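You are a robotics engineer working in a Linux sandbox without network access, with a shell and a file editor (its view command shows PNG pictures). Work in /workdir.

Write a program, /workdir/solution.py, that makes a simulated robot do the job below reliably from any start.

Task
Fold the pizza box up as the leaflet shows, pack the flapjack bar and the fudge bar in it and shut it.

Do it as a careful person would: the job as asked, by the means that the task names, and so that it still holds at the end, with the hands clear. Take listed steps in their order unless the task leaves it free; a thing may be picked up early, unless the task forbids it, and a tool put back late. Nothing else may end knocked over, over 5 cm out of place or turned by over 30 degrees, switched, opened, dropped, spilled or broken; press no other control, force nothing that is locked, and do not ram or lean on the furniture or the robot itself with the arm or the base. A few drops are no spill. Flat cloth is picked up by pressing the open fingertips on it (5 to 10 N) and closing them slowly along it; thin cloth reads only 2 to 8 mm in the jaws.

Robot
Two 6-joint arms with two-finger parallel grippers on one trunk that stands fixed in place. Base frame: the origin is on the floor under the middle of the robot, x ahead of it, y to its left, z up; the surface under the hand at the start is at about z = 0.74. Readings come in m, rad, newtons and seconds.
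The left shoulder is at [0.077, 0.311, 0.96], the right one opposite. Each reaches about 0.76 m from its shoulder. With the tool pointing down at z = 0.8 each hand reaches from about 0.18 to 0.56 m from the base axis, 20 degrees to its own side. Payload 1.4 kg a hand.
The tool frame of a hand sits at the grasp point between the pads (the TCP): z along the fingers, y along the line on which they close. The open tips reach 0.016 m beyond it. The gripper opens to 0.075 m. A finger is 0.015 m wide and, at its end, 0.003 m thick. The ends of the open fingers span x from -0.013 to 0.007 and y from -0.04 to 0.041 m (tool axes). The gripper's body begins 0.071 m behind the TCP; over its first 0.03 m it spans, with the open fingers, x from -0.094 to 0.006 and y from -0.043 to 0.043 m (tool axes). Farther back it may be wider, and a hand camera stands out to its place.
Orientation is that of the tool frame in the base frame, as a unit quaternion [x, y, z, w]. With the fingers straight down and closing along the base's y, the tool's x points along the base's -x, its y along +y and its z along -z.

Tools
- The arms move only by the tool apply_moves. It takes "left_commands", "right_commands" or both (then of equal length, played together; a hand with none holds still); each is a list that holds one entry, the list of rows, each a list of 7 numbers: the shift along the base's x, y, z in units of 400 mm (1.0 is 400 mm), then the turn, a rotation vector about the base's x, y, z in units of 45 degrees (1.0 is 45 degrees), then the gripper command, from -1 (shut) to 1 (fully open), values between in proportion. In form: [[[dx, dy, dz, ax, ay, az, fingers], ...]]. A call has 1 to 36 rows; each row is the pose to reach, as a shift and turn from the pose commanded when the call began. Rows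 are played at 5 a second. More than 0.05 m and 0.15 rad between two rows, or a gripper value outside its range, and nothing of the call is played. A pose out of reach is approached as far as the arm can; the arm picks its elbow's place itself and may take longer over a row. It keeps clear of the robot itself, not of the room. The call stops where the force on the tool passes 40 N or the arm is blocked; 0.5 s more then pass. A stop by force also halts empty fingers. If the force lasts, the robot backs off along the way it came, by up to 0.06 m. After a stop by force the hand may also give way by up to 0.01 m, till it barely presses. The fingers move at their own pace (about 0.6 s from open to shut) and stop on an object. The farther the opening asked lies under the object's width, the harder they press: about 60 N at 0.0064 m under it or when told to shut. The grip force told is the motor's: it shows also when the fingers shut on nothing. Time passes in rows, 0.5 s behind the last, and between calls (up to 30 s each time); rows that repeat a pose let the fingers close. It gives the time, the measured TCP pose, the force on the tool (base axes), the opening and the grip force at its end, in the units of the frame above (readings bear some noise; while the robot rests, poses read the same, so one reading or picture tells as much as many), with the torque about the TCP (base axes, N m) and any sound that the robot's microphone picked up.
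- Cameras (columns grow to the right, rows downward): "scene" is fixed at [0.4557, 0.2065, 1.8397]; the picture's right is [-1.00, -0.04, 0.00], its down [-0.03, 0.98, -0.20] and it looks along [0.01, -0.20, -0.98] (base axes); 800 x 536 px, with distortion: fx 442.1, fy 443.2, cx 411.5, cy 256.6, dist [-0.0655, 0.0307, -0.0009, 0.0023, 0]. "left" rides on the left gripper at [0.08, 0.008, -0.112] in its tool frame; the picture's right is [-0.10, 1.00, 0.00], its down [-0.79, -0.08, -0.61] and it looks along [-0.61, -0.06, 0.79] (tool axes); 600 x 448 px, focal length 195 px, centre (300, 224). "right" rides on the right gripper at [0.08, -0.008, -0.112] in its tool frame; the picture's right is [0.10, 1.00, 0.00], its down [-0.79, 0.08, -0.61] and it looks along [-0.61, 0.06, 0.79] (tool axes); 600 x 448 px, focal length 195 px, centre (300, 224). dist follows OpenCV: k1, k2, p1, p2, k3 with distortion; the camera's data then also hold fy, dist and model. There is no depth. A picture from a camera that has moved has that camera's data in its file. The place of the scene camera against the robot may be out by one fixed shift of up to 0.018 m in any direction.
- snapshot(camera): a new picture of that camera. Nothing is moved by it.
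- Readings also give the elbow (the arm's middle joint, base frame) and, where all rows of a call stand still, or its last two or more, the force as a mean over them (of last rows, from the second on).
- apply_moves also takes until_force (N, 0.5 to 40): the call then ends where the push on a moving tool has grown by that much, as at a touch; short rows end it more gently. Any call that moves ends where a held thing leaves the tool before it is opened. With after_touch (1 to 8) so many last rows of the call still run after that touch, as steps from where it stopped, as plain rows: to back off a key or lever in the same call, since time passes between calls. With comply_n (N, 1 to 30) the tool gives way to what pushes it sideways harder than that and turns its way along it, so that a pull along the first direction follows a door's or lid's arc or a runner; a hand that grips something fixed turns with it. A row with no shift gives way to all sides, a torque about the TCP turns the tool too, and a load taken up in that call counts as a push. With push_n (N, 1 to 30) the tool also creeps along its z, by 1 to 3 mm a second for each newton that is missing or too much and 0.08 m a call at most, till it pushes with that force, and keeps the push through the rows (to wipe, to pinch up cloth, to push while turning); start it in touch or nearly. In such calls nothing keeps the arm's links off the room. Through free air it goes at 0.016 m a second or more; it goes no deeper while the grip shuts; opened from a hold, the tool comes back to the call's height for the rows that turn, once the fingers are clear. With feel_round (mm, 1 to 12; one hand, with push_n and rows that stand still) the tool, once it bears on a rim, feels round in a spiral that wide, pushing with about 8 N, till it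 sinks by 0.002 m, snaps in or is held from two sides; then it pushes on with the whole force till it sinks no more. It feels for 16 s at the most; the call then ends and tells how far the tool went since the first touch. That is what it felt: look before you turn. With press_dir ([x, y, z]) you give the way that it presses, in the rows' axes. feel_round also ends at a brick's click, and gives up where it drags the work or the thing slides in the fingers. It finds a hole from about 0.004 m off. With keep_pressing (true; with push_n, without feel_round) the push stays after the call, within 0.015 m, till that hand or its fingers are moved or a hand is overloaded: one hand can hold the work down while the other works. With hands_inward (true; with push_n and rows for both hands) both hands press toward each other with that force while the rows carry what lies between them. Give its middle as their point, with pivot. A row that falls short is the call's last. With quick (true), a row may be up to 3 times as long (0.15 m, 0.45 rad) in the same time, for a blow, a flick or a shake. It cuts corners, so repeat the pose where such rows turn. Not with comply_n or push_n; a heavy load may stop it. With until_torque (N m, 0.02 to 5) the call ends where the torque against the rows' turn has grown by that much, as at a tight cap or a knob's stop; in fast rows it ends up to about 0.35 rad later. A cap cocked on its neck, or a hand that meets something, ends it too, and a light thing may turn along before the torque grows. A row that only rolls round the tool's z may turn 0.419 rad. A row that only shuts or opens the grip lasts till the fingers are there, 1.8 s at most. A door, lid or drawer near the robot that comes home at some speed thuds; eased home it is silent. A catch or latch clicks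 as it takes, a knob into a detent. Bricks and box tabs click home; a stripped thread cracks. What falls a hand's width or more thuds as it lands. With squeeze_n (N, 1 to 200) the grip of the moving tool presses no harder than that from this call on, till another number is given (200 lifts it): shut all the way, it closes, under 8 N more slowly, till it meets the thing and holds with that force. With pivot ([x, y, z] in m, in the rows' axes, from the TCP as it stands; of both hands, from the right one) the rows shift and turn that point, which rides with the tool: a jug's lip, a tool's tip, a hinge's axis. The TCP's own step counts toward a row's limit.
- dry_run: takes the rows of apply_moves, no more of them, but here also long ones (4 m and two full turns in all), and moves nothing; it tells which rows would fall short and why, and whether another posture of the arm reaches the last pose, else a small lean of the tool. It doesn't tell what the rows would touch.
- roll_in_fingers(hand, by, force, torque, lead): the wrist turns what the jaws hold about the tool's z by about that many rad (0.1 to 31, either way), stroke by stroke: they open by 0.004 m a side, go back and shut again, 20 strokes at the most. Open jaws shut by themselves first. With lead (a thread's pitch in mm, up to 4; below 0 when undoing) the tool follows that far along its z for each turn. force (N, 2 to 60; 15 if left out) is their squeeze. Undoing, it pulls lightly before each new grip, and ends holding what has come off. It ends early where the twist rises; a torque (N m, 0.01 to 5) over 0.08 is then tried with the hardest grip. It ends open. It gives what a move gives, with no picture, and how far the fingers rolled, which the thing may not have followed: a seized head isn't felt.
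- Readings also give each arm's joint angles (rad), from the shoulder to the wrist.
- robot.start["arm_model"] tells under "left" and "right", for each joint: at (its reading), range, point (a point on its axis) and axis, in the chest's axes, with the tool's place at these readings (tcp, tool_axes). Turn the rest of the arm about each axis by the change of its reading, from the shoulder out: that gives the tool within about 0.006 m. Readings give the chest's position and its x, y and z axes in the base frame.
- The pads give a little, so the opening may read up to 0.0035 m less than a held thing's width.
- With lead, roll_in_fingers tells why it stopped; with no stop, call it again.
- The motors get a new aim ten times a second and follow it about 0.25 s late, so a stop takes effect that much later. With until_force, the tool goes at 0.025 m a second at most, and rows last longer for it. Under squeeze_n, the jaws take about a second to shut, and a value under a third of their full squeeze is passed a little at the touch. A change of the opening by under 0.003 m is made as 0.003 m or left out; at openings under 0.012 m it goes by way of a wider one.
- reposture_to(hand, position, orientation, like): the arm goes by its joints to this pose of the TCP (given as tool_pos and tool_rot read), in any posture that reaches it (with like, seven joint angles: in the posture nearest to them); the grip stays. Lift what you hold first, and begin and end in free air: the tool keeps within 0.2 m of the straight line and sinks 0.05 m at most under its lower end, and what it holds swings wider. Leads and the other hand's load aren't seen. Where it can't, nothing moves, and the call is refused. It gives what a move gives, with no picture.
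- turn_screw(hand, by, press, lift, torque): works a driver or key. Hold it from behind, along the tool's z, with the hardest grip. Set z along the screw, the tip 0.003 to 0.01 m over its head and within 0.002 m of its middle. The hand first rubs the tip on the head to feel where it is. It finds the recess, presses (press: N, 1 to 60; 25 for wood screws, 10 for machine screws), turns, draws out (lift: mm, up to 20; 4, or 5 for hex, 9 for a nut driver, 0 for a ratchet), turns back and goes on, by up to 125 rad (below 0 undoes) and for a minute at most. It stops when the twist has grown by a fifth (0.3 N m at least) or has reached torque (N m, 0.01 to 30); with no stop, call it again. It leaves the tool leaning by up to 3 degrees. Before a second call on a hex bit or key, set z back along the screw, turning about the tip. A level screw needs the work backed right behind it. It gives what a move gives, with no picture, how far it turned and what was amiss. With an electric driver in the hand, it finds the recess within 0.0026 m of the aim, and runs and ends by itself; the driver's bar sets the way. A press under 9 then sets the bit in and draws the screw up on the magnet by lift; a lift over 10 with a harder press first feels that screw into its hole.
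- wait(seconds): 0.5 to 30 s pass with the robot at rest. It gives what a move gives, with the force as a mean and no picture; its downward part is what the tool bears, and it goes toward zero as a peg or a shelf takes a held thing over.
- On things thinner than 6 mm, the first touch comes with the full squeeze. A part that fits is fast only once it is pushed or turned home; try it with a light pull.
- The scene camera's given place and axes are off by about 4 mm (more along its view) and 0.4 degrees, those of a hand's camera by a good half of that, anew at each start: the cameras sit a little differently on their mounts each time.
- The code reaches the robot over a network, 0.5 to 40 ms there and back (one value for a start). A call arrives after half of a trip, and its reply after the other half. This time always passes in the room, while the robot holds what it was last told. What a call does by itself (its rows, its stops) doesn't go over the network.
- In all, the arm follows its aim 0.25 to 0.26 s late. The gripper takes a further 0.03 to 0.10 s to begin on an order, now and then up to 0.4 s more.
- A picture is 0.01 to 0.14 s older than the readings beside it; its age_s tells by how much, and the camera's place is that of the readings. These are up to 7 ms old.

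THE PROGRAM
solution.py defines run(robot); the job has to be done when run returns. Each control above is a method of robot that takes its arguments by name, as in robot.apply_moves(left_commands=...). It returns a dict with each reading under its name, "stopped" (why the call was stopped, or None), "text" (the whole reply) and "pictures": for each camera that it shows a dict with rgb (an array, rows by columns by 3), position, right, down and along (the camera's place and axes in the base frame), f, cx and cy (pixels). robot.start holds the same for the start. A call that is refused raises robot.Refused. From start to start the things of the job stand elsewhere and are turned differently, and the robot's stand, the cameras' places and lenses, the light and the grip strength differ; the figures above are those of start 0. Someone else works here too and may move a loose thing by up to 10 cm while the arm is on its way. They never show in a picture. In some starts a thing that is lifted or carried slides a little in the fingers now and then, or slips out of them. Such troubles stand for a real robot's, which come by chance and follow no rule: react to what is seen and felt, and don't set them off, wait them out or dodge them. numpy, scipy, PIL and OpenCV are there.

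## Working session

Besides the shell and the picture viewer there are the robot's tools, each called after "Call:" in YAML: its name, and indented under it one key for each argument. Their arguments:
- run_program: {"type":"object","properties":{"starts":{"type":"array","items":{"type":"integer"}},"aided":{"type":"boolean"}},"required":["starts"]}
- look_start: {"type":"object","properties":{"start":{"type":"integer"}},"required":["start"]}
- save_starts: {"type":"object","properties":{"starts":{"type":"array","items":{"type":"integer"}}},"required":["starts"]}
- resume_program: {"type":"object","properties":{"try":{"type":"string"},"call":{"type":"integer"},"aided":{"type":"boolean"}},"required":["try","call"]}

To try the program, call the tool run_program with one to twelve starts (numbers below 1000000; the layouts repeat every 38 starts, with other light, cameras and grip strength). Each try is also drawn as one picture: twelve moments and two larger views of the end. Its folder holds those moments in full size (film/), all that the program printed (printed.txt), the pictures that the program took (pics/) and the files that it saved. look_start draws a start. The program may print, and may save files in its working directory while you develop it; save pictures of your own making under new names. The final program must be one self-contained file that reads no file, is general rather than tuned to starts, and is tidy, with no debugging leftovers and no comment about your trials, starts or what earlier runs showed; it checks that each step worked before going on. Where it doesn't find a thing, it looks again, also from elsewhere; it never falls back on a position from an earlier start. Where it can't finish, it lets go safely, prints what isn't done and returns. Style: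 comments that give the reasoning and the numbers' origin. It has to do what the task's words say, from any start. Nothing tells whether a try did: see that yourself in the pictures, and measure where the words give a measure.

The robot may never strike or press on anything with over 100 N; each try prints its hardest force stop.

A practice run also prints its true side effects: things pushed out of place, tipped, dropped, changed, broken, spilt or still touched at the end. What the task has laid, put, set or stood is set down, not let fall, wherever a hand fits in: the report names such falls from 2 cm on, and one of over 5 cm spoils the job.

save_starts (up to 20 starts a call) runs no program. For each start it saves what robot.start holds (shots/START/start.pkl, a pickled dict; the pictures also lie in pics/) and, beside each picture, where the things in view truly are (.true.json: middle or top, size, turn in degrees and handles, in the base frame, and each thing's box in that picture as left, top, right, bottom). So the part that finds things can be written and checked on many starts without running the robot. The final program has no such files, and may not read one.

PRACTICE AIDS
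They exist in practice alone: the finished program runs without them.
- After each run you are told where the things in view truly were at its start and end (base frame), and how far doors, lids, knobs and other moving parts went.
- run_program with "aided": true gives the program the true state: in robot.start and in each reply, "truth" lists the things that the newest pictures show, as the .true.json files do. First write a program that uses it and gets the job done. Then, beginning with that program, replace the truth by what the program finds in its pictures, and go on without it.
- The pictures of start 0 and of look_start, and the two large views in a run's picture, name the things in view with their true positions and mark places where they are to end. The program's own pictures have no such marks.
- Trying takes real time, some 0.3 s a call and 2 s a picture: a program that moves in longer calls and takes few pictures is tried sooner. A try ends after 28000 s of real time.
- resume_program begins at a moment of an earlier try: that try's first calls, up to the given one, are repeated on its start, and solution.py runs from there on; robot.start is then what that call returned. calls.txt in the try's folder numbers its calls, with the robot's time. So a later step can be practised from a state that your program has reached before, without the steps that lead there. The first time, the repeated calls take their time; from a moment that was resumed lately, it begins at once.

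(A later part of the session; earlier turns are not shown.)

View /workdir/view/m0.jpg

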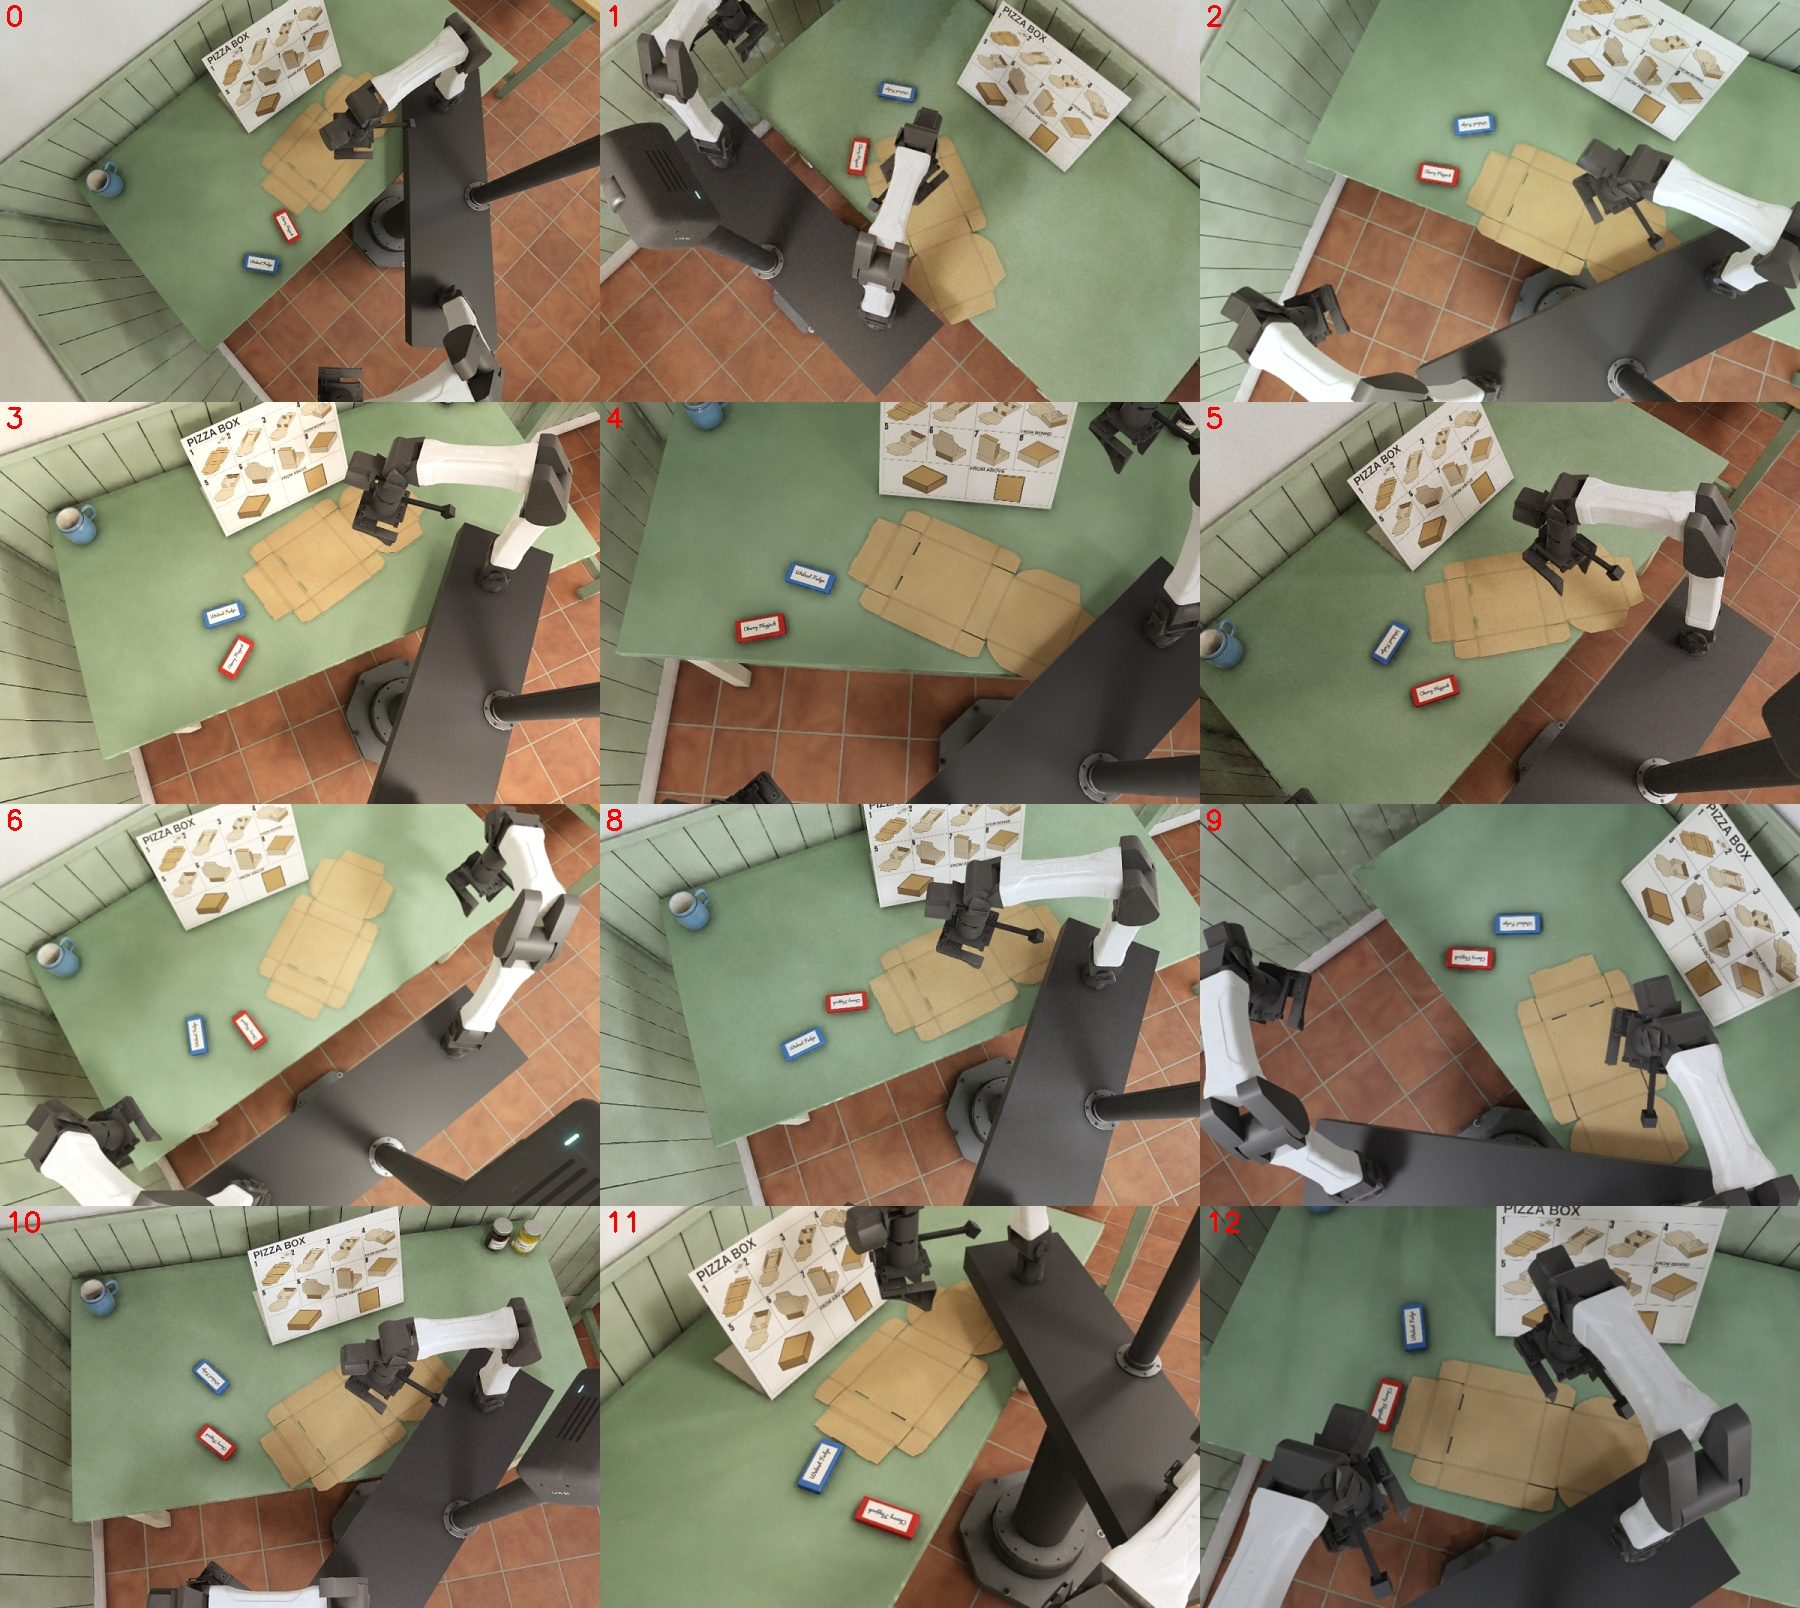

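View /workdir/view/m1.jpg

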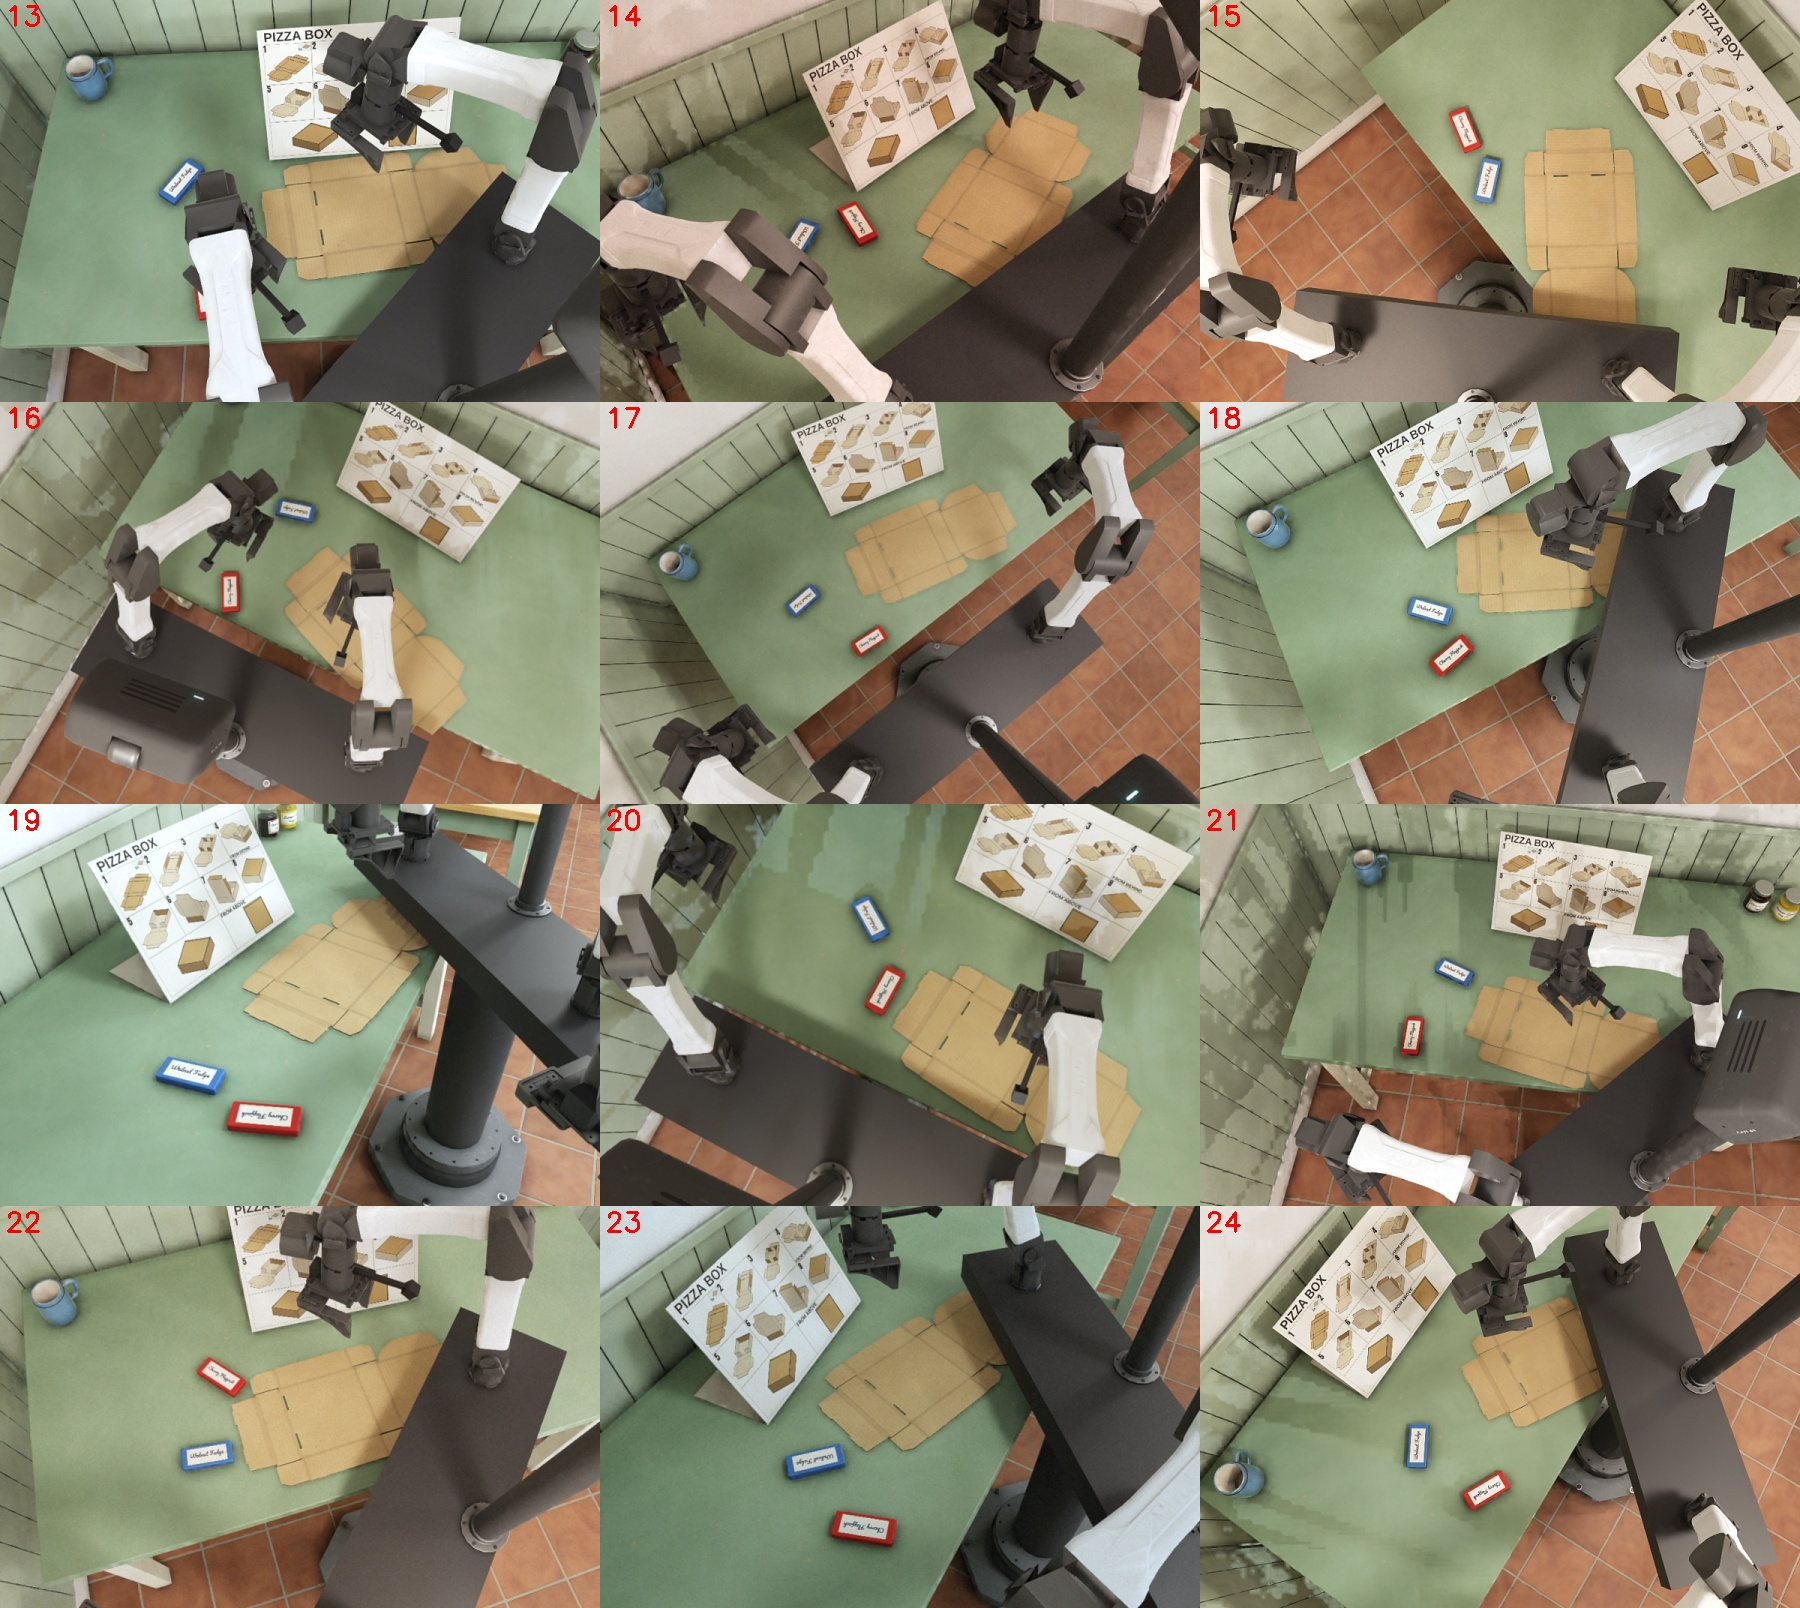

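View /workdir/view/m2.jpg

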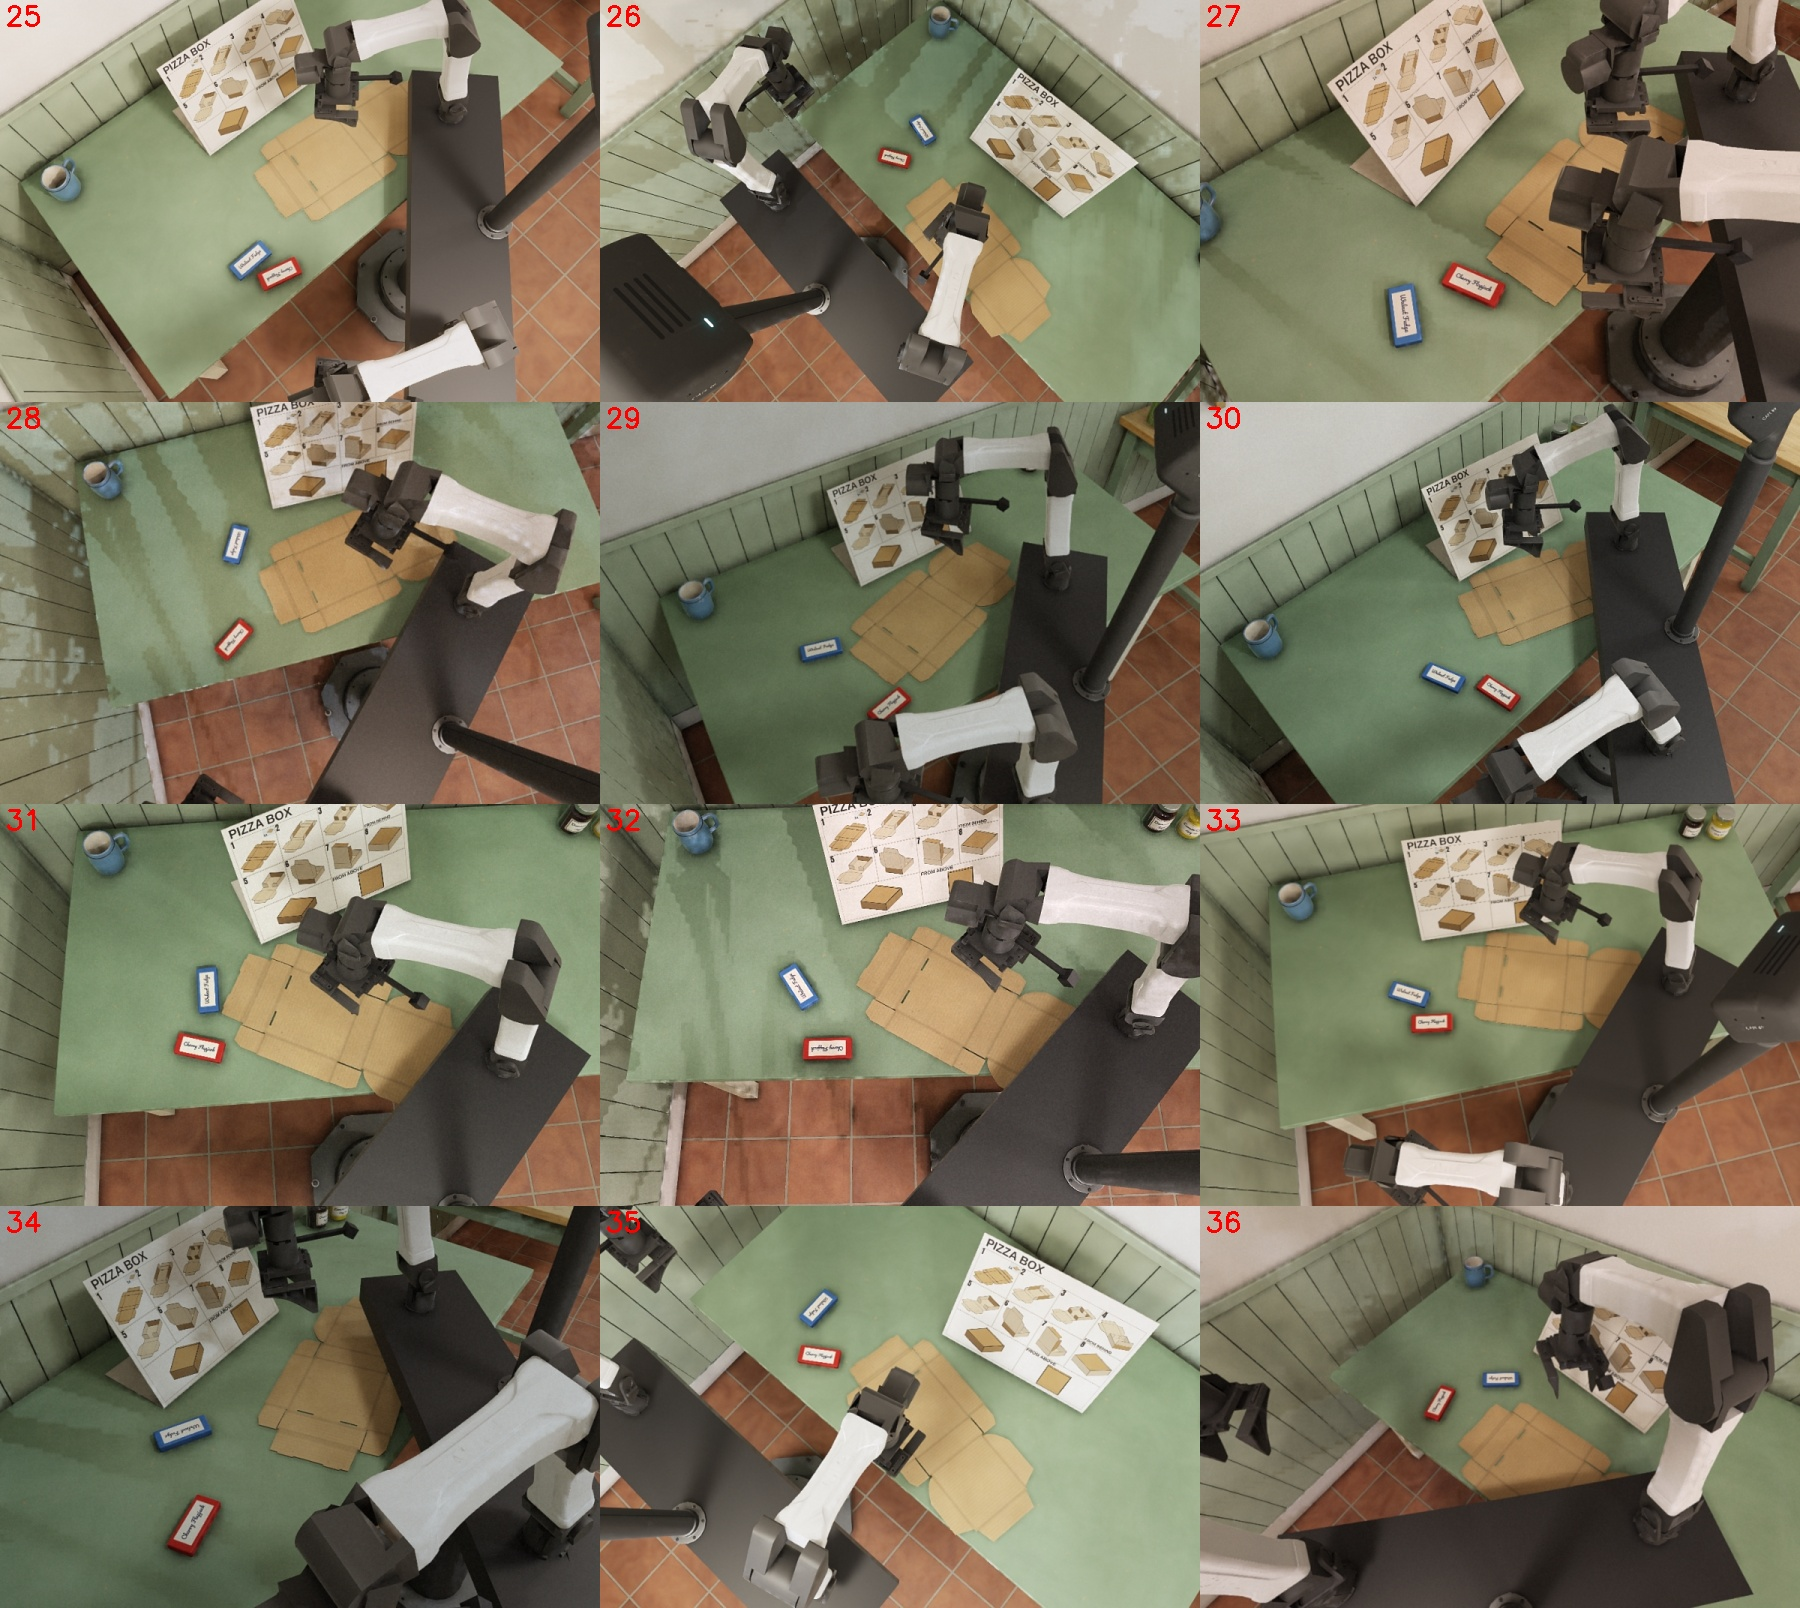

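```bash
cd /workdir; cat > dev/leaf.py <<'E'
import pickle,cv2,numpy as np
st=pickle.load(open('shots/27/start.pkl','rb'))
im=st['pictures']['scene']['rgb'][:,:,::-1]
print({k:v for k,v in st['pictures']['scene'].items() if k!='rgb'})
print({k:v for k,v in st['pictures']['left'].items() if k!='rgb'})
cv2.imwrite('view/a.png',cv2.resize(im[0:290,150:470],None,fx=4,fy=4,interpolation=cv2.INTER_CUBIC))
E
python3 dev/leaf.py
cat > solution.py <<'E'
import numpy as np, cv2
from scipy.spatial.transform import Rotation as Rot
def run(robot):
    print([m for m in dir(robot) if not m.startswith('_')])
    s=robot.start
    L=[t for t in s['truth'] if t['name']=='leaflet'] if isinstance(s['truth'],list) else None
    print(s['truth'])
    c=np.array([0.64,-0.336,0.873]); yaw=np.radians(-138)
    n=np.array([np.sin(yaw),-np.cos(yaw),0])
    print(n)
    for dist,el,off in ((0.2,35,0.0),(0.14,35,0.1),(0.14,35,-0.1)):
        for sg in (1,):
            d=-(n*np.cos(np.radians(el))+np.array([0,0,1])*np.sin(np.radians(el)))
            t=np.array([np.cos(yaw),np.sin(yaw),0])
            # camera looks along d ; tool z is 37.6 deg from it
            cam=c+np.array([0,0,0.02])+t*off-d*(dist+0.04)
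            a=np.radians(el+0)
            z=-(n*np.cos(np.radians(el+45))+np.array([0,0,1])*np.sin(np.radians(el+45)))
            y=np.cross(z,n); y/=np.linalg.norm(y)
            x=np.cross(y,z)
            if x@n<0: x=-x;y=-y
            R=np.c_[x,y,z]
            p=cam-R@np.array([0.08,-0.008,-0.112])
            print(p)
            try:
                r=robot.reposture_to(hand='right',position=p.tolist(),orientation=Rot.from_matrix(R).as_quat().tolist())
                print(r['text'])
                r=robot.snapshot(camera='right')
                print(r.keys())
            except robot.Refused as e: print(e)
E
```

```text
{'position': array([0.5194, 0.4985, 1.5947]), 'right': array([-0.999 , -0.0448,  0.    ]), 'down': array([-0.0365,  0.8136, -0.5802]), 'along': array([ 0.026 , -0.5796, -0.8145]), 'f': 640.2, 'cx': 411.5, 'cy': 256.6, 'fy': 641.9, 'dist': array([-0.0655,  0.0307, -0.0009,  0.0023,  0.    ]), 'model': 'radial', 'age_s': 0.105}
{'position': array([0.2622, 0.2066, 1.0617]), 'right': array([0.0953, 0.9955, 0.0063]), 'down': array([ 0.7798, -0.0785,  0.6211]), 'along': array([ 0.6188, -0.0543, -0.7837]), 'f': 195.0, 'cx': 300.0, 'cy': 224.0, 'age_s': 0.11}
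```

View /workdir/view/a.png

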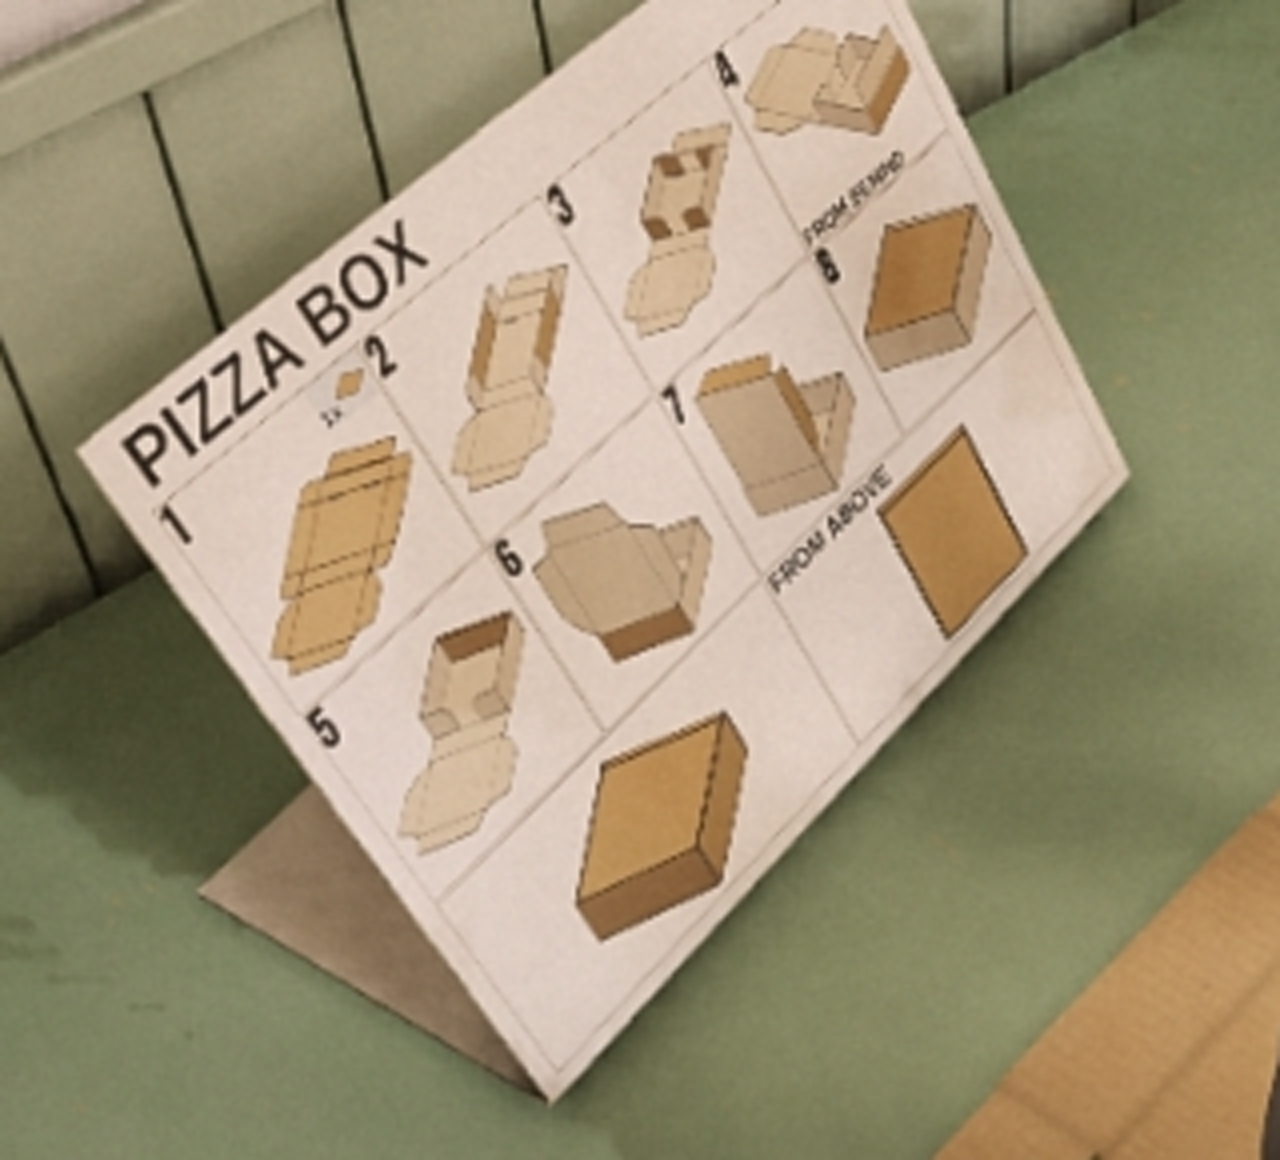

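Call:
run_program:
  starts: [4]
  aided: true

```text
start 4: the program ran to its end; ended at 1 s after 4 calls; force stops 0; side effects: none; picture: runs/003_start4/film.png
truly, at the start (base frame, m): pizza box middle [0.464, -0.081, 0.741], turned 112.0 degrees; flapjack bar middle [0.65, 0.298, 0.748], turned -121.0 degrees; pizza box inside top [0.463, -0.082, 0.743], turned 112.0 degrees; fudge bar middle [0.669, 0.141, 0.748], turned -150.0 degrees; pizza box left lid wing middle [0.286, -0.265, 0.741], turned to 0.0 degrees (shut 90.0, open 0.0); pizza box left back ear middle [0.398, -0.23, 0.741], turned to 0.0 degrees (shut 90.0, open 0.0); leaflet middle [0.64, -0.336, 0.873], turned -138.0 degrees; damson jam jar middle [0.357, -0.838, 0.787], turned -121.0 degrees; pizza box lid middle [0.25, -0.169, 0.741], turned to 0.0 degrees (shut 90.0, open 0.0); pizza box lid flap middle [0.15, -0.21, 0.741], turned to 0.0 degrees (shut 90.0, open 0.0); pizza box left side middle [0.507, -0.186, 0.741], turned to 0.0 degrees (shut 90.0, open 0.0); pizza box back wall middle [0.355, -0.126, 0.741], turned to -0.0 degrees (shut 90.0, open 0.0); lemon curd jar middle [0.279, -0.887, 0.787], turned -155.0 degrees
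truly, at the end (base frame, m): pizza box middle [0.464, -0.081, 0.741], turned 112.0 degrees; flapjack bar middle [0.65, 0.298, 0.748], turned -121.0 degrees; pizza box inside top [0.463, -0.082, 0.743], turned 112.0 degrees; fudge bar middle [0.669, 0.141, 0.748], turned -150.0 degrees; leaflet middle [0.684, -0.303, 0.873], turned -137.0 degrees; pizza box left side middle [0.507, -0.186, 0.741], turned to 0.0 degrees (shut 90.0, open 0.0); pizza box left back ear middle [0.398, -0.23, 0.741], turned to 0.0 degrees (shut 90.0, open 0.0); pizza box left front ear middle [0.616, -0.142, 0.741], turned to -0.0 degrees (shut 90.0, open 0.0); pizza box left lid wing middle [0.286, -0.265, 0.741], turned to 0.0 degrees (shut 90.0, open 0.0); pizza box back wall middle [0.355, -0.126, 0.741], turned to -0.0 degrees (shut 90.0, open 0.0); pizza box front wall middle [0.574, -0.037, 0.741], turned to -0.0 degrees (shut 90.0, open 0.0); pizza box wall top middle [0.602, -0.025, 0.741], turned to -0.0 degrees (shut 90.0, open 0.0); pizza box lid middle [0.25, -0.169, 0.741], turned to 0.0 degrees (shut 90.0, open 0.0); pizza box inner wall middle [0.629, -0.014, 0.741], turned to -0.0 degrees (shut 90.0, open 0.0); pizza box right side middle [0.422, 0.023, 0.741], turned to 0.0 degrees (shut 90.0, open 0.0); pizza box right back ear middle [0.313, -0.021, 0.741], turned to 0.0 degrees (shut 90.0, open 0.0)
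truly, parts that move: pizza box left lid wing turns from 90 (shut) to 0 (open) degrees: 0 at the start, 0 to 0 on the way, 0 at the end; pizza box left back ear turns from 90 (shut) to 0 (open) degrees: 0 at the start, 0 to 0 on the way, 0 at the end; pizza box lid turns from 90 (shut) to 0 (open) degrees: 0 at the start, 0 to 0 on the way, 0 at the end; pizza box lid flap turns from 90 (shut) to 0 (open) degrees: 0 at the start, 0 to 0 on the way, 0 at the end; pizza box left side turns from 90 (shut) to 0 (open) degrees: 0 at the start, 0 to 0 on the way, 0 at the end; pizza box back wall turns from 90 (shut) to 0 (open) degrees: -0 at the start, -0 to -0 on the way, -0 at the end; pizza box left front ear turns from 90 (shut) to 0 (open) degrees: -0 at the start, -0 to -0 on the way, -0 at the end; pizza box front wall turns from 90 (shut) to 0 (open) degrees: -0 at the start, -0 to -0 on the way, -0 at the end
t': [0.281, -0.245, 0.741], 'now': 0.0, 'shut_open': [90.0, 0.0]}, {'name': 'pizza box left back ear', 'centre': [0.398, -0.23, 0.741], 'handles': [[0.373, -0.229, 0.741]], 'moves': 'turns', 'axis': [-0.38, 0.93, 0.0], 'pivot': [0.426, -0.22, 0.741], 'now': 0.0, 'shut_open': [90.0, 0.0]}, {'name': 'leaflet', 'centre': [0.64, -0.336, 0.873], 'size': [0.42, 0.193, 0.265], 'yaw': -138.0, 'tilt': 0, 'foot_top_z': [0.74, 1.005]}, {'name': 'damson jam jar', 'centre': [0.357, -0.838, 0.787], 'size': [0.068, 0.068, 0.095], 'yaw': -121.0, 'tilt': 0, 'foot_top_z': [0.74, 0.835]}, {'name': 'pizza box lid', 'centre': [0.25, -0.169, 0.741], 'moves': 'turns', 'axis': [-0.38, 0.93, 0.0], 'pivot': [0.331, -0.136, 0.741], 'now': 0.0, 'shut_open': [90.0, 0.0]}, {'name': 'pizza box lid flap', 'centre': [0.15, -0.21, 0.741], 'handles': [[0.136, -0.216, 0.741]], 'moves': 'turns',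 'axis': [-0.38, 0.93, 0.0], 'pivot': [0.17, -0.202, 0.741], 'now': 0.0, 'shut_open': [90.0, 0.0]}, {'name': 'pizza box left side', 'centre': [0.507, -0.186, 0.741], 'moves': 'turns', 'axis': [-0.93, -0.38, 0.0], 'pivot': [0.497, -0.161, 0.741], 'now': 0.0, 'shut_open': [90.0, 0.0]}, {'name': 'pizza box back wall', 'centre': [0.355, -0.126, 0.741], 'moves': 'turns', 'axis': [-0.38, 0.93, 0.0], 'pivot': [0.38, -0.116, 0.741], 'now': -0.0, 'shut_open': [90.0, 0.0]}, {'name': 'lemon curd jar', 'centre': [0.279, -0.887, 0.787], 'size': [0.068, 0.068, 0.095], 'yaw': -155.0, 'tilt': 0, 'foot_top_z': [0.74, 0.835]}]
[-0.66913061  0.74314483  0.        ]
[ 0.58012728 -0.2575488   0.93425173]
it found no way there; nothing moved
[ 0.53869998 -0.36098677  0.89983714]
time_s: 1.2
left_tool_pos: [0.2513, 0.4782, 0.9923]
left_tool_rot: [-0.003, 1.0, 0.008, -0.001]
left_force: [-0.9, 0.5, -0.3]
left_ft_torque: [0.03, 0.03, 0.0]
left_width: 0.0749
left_finger_force: 0.0
left_joint angles: [-0.642, 0.08, 0.0, 1.693, 1.358, 1.585, -0.637]
left_elbow: [0.0929, 0.325, 1.2231]
right_tool_pos: [0.5365, -0.3632, 0.9047]
right_tool_rot: [0.403, 0.91, -0.036, 0.087]
right_force: [-5.6, 0.9, -1.0]
right_ft_torque: [-0.07, -0.01, 0.04]
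right_width: 0.0749
right_finger_force: 0.0
right_joint angles: [-0.15, 0.904, 0.0, 0.801, 1.285, 1.686, 0.675]
right_elbow: [0.2851, -0.334, 1.1231]
chest position: [-0.0001, 0.0002, 0.9601]
chest axes: [[1.0, 0.0001, 0.0], [-0.0001, 1.0, 0.0], [0.0, 0.0, 1.0]]
dict_keys(['stopped', 'text', 'taken', 'truth', 'pictures'])
[ 0.68732895 -0.22716065  0.89983714]
it found no way there; nothing moved
```

```bash
cd /workdir; ls -R runs/003_start4; cat runs/003_start4/calls.txt; head -c 600 runs/003_start4/printed.txt
```

```text
runs/003_start4:
calls.txt
film
film.png
pics
printed.txt
solution.py

runs/003_start4/film:
00_0s.png
01_0s.png
02_0s.png
03_0s.png
04_0s.png
05_0s.png
06_1s.png
07_1s.png
08_1s.png
09_1s.png
10_1s.png
11_1s.png

runs/003_start4/pics:
000_left.json
000_left.png
000_right.json
000_right.png
000_scene.json
000_scene.png
003_right.json
003_right.png
1 1.2 s reposture_to
2 1.3 s snapshot
['Refused', 'start']
[{'name': 'pizza box', 'centre': [0.464, -0.081, 0.741], 'size': [0.173, 0.183, 0.003], 'yaw': 112.0, 'tilt': 0, 'foot_top_z': [0.74, 0.743]}, {'name': 'flapjack bar', 'centre': [0.65, 0.298, 0.748], 'size': [0.11, 0.048, 0.017], 'yaw': -121.0, 'tilt': 0, 'foot_top_z': [0.74, 0.757]}, {'name': 'pizza box inside', 'top': [0.463, -0.082, 0.743], 'size': [0.146, 0.146], 'yaw': 112.0}, {'name': 'fudge bar', 'centre': [0.669, 0.141, 0.748], 'size': [0.11, 0.048, 0.017], 'yaw': -150.0, 'tilt': 0, 'foot_top_z': [0.74, 0.757]}, {'name': 'pizza box left lid wing', 'centre': [0.286,
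```

View /workdir/runs/003_start4/film.png

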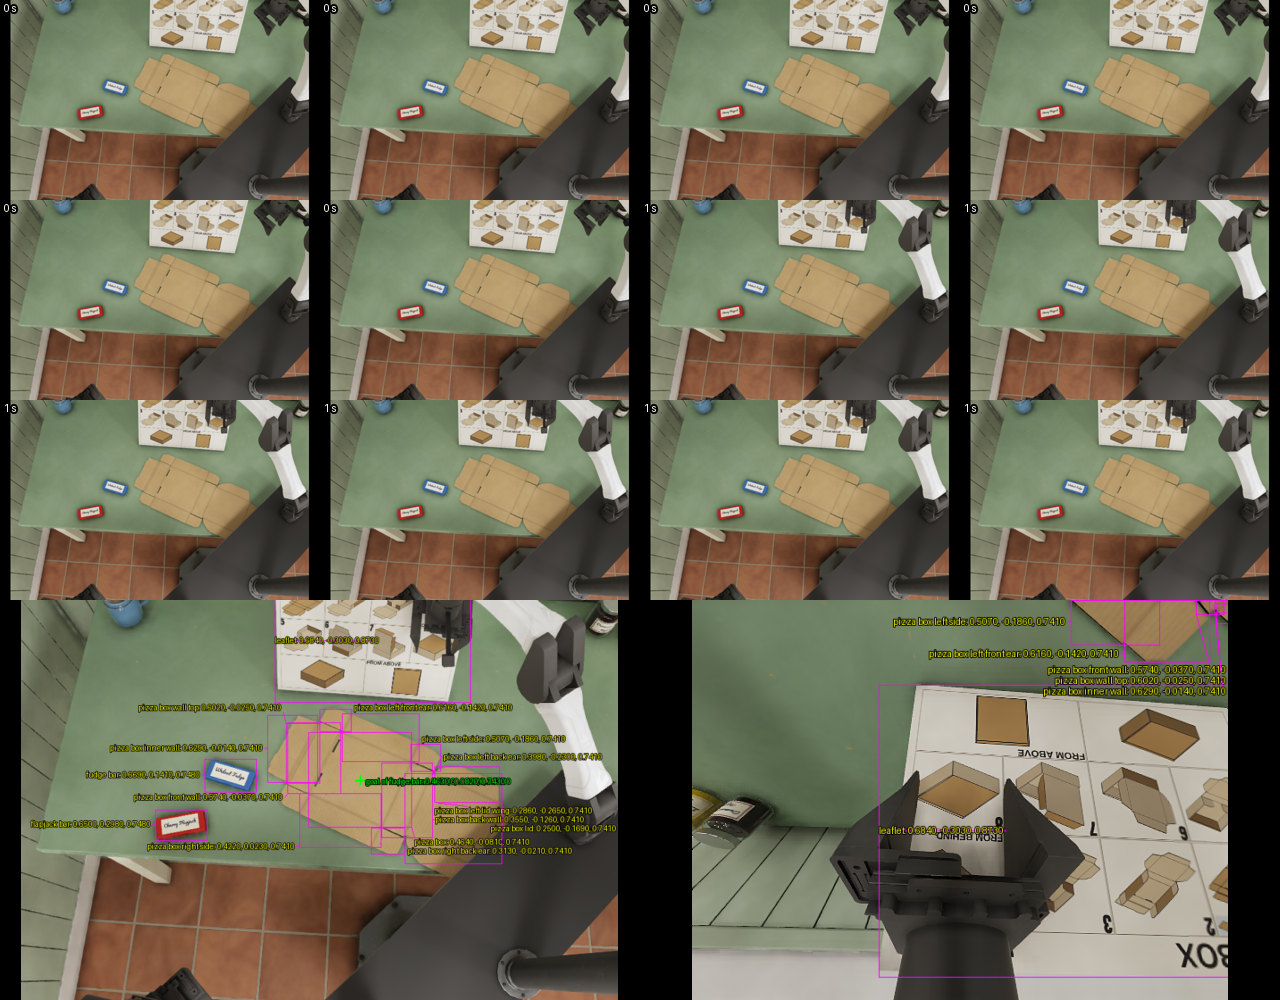

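```bash
cd /workdir; which gcc g++ cc clang tcc; python3 --version; python3 - <<'E'
import pkgutil
print(sorted(m.name for m in pkgutil.iter_modules() if 'site-packages' in str(m.module_finder) or 'dist-packages' in str(m.module_finder)))
E
cat > dev/geo.py <<'E'
import json,os,numpy as np,collections
D=collections.defaultdict(lambda:collections.defaultdict(list))
for s in os.listdir('shots'):
    T={}
    for c in ('scene','left','right'):
        for t in json.load(open(f'shots/{s}/pics/000_{c}.true.json'))['things']: T[t['name']]=t
    b=T['pizza box']; c=np.array(b['centre']); 
    # axis u -> front
    f=np.array(T['pizza box inner wall']['centre'])-np.array(T['pizza box back wall']['centre']) if 'pizza box back wall' in T else None
    if 'pizza box lid' in T: f=np.array(T['pizza box inner wall']['centre'])-np.array(T['pizza box lid']['centre'])
    u=f/np.linalg.norm(f); v=np.array([-u[1],u[0],0])
    for n,t in T.items():
        if not n.startswith('pizza box '): continue
        for k in ('centre','pivot','handles','top'):
            if k in t:
                p=np.array(t[k]).reshape(-1,3)[0]-c
                D[n][k].append([p@u,p@v])
for n in D:
    print(n,{k:(np.round(np.mean(v,0)*1000,1).tolist(),round(float(np.std(v,0).max()*1000),1)) for k,v in D[n].items()})
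E
python3 dev/geo.py
```

```text
Python 3.13.15
['OpenGL', 'PIL', 'absl', 'etils', 'fsspec', 'glfw', 'importlib_resources', 'mujoco', 'numpy', 'scipy', 'typing_extensions', 'zipp']which: no gcc in (/usr/local/sbin:/usr/local/bin:/usr/sbin:/usr/bin:/sbin:/bin)
which: no g++ in (/usr/local/sbin:/usr/local/bin:/usr/sbin:/usr/bin:/sbin:/bin)
which: no cc in (/usr/local/sbin:/usr/local/bin:/usr/sbin:/usr/bin:/sbin:/bin)
which: no clang in (/usr/local/sbin:/usr/local/bin:/usr/sbin:/usr/bin:/sbin:/bin)
which: no tcc in (/usr/local/sbin:/usr/local/bin:/usr/sbin:/usr/bin:/sbin:/bin)
Traceback (most recent call last):
  File "/workdir/dev/geo.py", line 9, in <module>
    f=np.array(T['pizza box inner wall']['centre'])-np.array(T['pizza box back wall']['centre']) if 'pizza box back wall' in T else None
               ~^^^^^^^^^^^^^^^^^^^^^^^^
KeyError: 'pizza box inner wall'
```

```bash
cd /workdir; python3 -c "import mujoco; print(mujoco.__version__)"; sed -i "s/^    b=T\['pizza box'\]/    if 'pizza box inner wall' not in T or 'pizza box back wall' not in T: continue\n    b=T['pizza box']/" dev/geo.py; python3 dev/geo.py
cat > dev/lib.py <<'E'
import numpy as np, cv2, pickle
from scipy.spatial.transform import Rotation as Rot
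def rv(v): return Rot.from_rotvec(v).as_matrix()
def logR(R): return Rot.from_matrix(R).as_rotvec()
def unit(v): v=np.asarray(v,float); return v/np.linalg.norm(v)
Z=np.array([0,0,1.])
def down(yaw):
    "fingers down, tool x along -(cos yaw, sin yaw)"
    return rv([0,0,yaw])@np.diag([-1.,1,-1])
class Bot:
    def __init__(s,robot):
        s.r=robot; s.last=robot.start; s.log=[]
        s.grip={h:2*robot.start[h+'_width']/0.075-1 for h in('left','right')}
        s.grip={h:float(np.clip(g,-1,1)) for h,g in s.grip.items()}
        s.cmd={h:s.pose(h) for h in('left','right')}
        s.n=0
    def pose(s,h):
        return np.array(s.last[h+'_tool_pos']),Rot.from_quat(s.last[h+'_tool_rot']).as_matrix()
    def rows(s,h,way,n=None,v=0.03,w=0.12):
        p0,R0=s.cmd[h]; p,R=p0,R0; g=s.grip[h]; out=[]
        for wp in way:
            p1,R1=np.array(wp[0],float),wp[1]; g1=g if len(wp)<3 or wp[2] is None else wp[2]
            d=logR(R1@R.T)
            k=max(1,int(np.ceil(max(np.linalg.norm(p1-p)/v,np.linalg.norm(d)/w))))
            for i in range(1,k+1):
                out.append((p+(p1-p)*i/k,rv(d*i/k)@R,g+(g1-g)*i/k))
            p,R,g=p1,R1,g1
        return out
    def play(s,plans,**kw):
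        n=max(len(v) for v in plans.values())
        plans={h:v+[v[-1]]*(n-len(v)) for h,v in plans.items()}
        for a in range(0,n,36):
            args={}
            for h,v in plans.items():
                p0,R0=s.cmd[h]
                args[h+'_commands']=[[[*((p-p0)/0.4).tolist(),*(logR(R@R0.T)/(np.pi/4)).tolist(),float(g)] for p,R,g in v[a:a+36]]]
            s.last=s.r.apply_moves(**args,**kw); s.n+=1
            for h,v in plans.items():
                p,R,g=v[a:a+36][-1]; s.cmd[h]=(p,R); s.grip[h]=g
            if s.last['stopped']:
                for h in plans: s.cmd[h]=s.pose(h)
                print('STOPPED',s.last['stopped']); break
        return s.last
    def go(s,h,*way,v=0.03,w=0.12,**kw):
        return s.play({h:s.rows(h,way,v=v,w=w)},**kw)
    def snap(s,c,tag=None):
        r=s.r.snapshot(camera=c); s.n+=1
        s.log.append(dict(tag=tag,cam=c,pic=r['pictures'][c],truth=r.get('truth'),read={k:v for k,v in s.last.items() if k not in('pictures','truth')}))
        return r
    def save(s): pickle.dump(s.log,open('log.pkl','wb'))
def T(r): return {t['name'].replace('pizza box ',''):t for t in r['truth']}
E
cat > dev/e.py <<'E'
def run(robot):
    b=Bot(robot); t=T(robot.start)
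    c=np.array(t['pizza box']['centre'])
    print(c)
    i=0
    for (x,y,z,yaw,pitch) in [(0.44,-0.08,0.90,0,0),(0.44,-0.08,0.88,0,0.5),(0.38,-0.16,0.86,0,0.5),(0.5,0.0,0.84,0.4,0.4),(0.32,-0.2,0.85,0.4,0.4),(0.42,-0.1,0.85,1.2,0.4),(0.42,-0.1,0.85,-1.0,0.4)]:
        R=rv([0,0,yaw])@rv([0,-pitch,0])@down(0)
        R=rv([0,0,yaw])@rv([0,pitch,0])@down(0)
        r=b.go('right',([x,y,z],R))
        p,Rm=b.pose('right')
        print(np.round((p-[x,y,z])*1000,1),np.round(np.degrees(logR(Rm@R.T)),1),r['right_force'],r['right_joint angles'],list(r['pictures']) if 'pictures' in r else None)
        if i==0: print(r['text'],r.keys())
        i+=1
        b.snap('right')
    b.go('right',([0.3,-0.3,0.95],down(0),-1))
    b.snap('right'); b.snap('scene')
    b.save()
E
cat dev/lib.py dev/e.py > solution.py
```

```text
3.10.0
pizza box inside {'top': ([-1.6, 0.1], 0.5)}
pizza box left side {'centre': ([0.0, -113.3], 0.5), 'pivot': ([-0.1, -86.5], 0.5)}
pizza box left back ear {'centre': ([-117.4, -112.9], 0.5), 'pivot': ([-88.2, -113.8], 0.5), 'handles': ([-140.1, -102.5], 0.5)}
pizza box back wall {'centre': ([-118.3, 0.1], 0.4), 'pivot': ([-91.6, 0.0], 0.4)}
pizza box left front ear {'centre': ([117.5, -113.0], 0.5), 'pivot': ([88.1, -113.8], 0.4), 'handles': ([140.1, -102.6], 0.4)}
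pizza box front wall {'centre': ([118.3, -0.0], 0.5), 'pivot': ([91.7, -0.0], 0.5)}
pizza box left lid wing {'centre': ([-234.7, -102.6], 0.5), 'pivot': ([-231.5, -82.0], 0.5), 'handles': ([-247.3, -118.9], 0.5)}
pizza box wall top {'centre': ([148.1, 0.0], 0.4), 'pivot': ([144.6, 0.0], 0.4)}
pizza box right side {'centre': ([-0.0, 113.1], 0.5), 'pivot': ([0.0, 86.7], 0.4)}
pizza box lid {'centre': ([-231.3, 0.1], 0.4), 'pivot': ([-144.6, 0.1], 0.4)}
pizza box right back ear {'centre': ([-117.4, 113.0], 0.4), 'pivot': ([-88.2, 113.9], 0.4), 'handles': ([-140.2, 108.8], 0.5)}
pizza box inner wall {'centre': ([177.6, 0.1], 0.4), 'pivot': ([151.5, 0.1], 0.4), 'handles': ([195.7, -0.0], 0.5)}
pizza box right front ear {'centre': ([117.5, 113.1], 0.4), 'pivot': ([88.3, 113.7], 0.5), 'handles': ([140.3, 108.7], 0.4)}
pizza box right lid wing {'centre': ([-234.9, 102.8], 0.5), 'pivot': ([-231.2, 82.0], 0.4), 'handles': ([-246.8, 119.0], 0.5)}
pizza box lid flap {'centre': ([-339.8, -0.3], 0.0), 'pivot': ([-317.6, 0.2], 0.0), 'handles': ([-354.8, -0.3], 0.0)}
```

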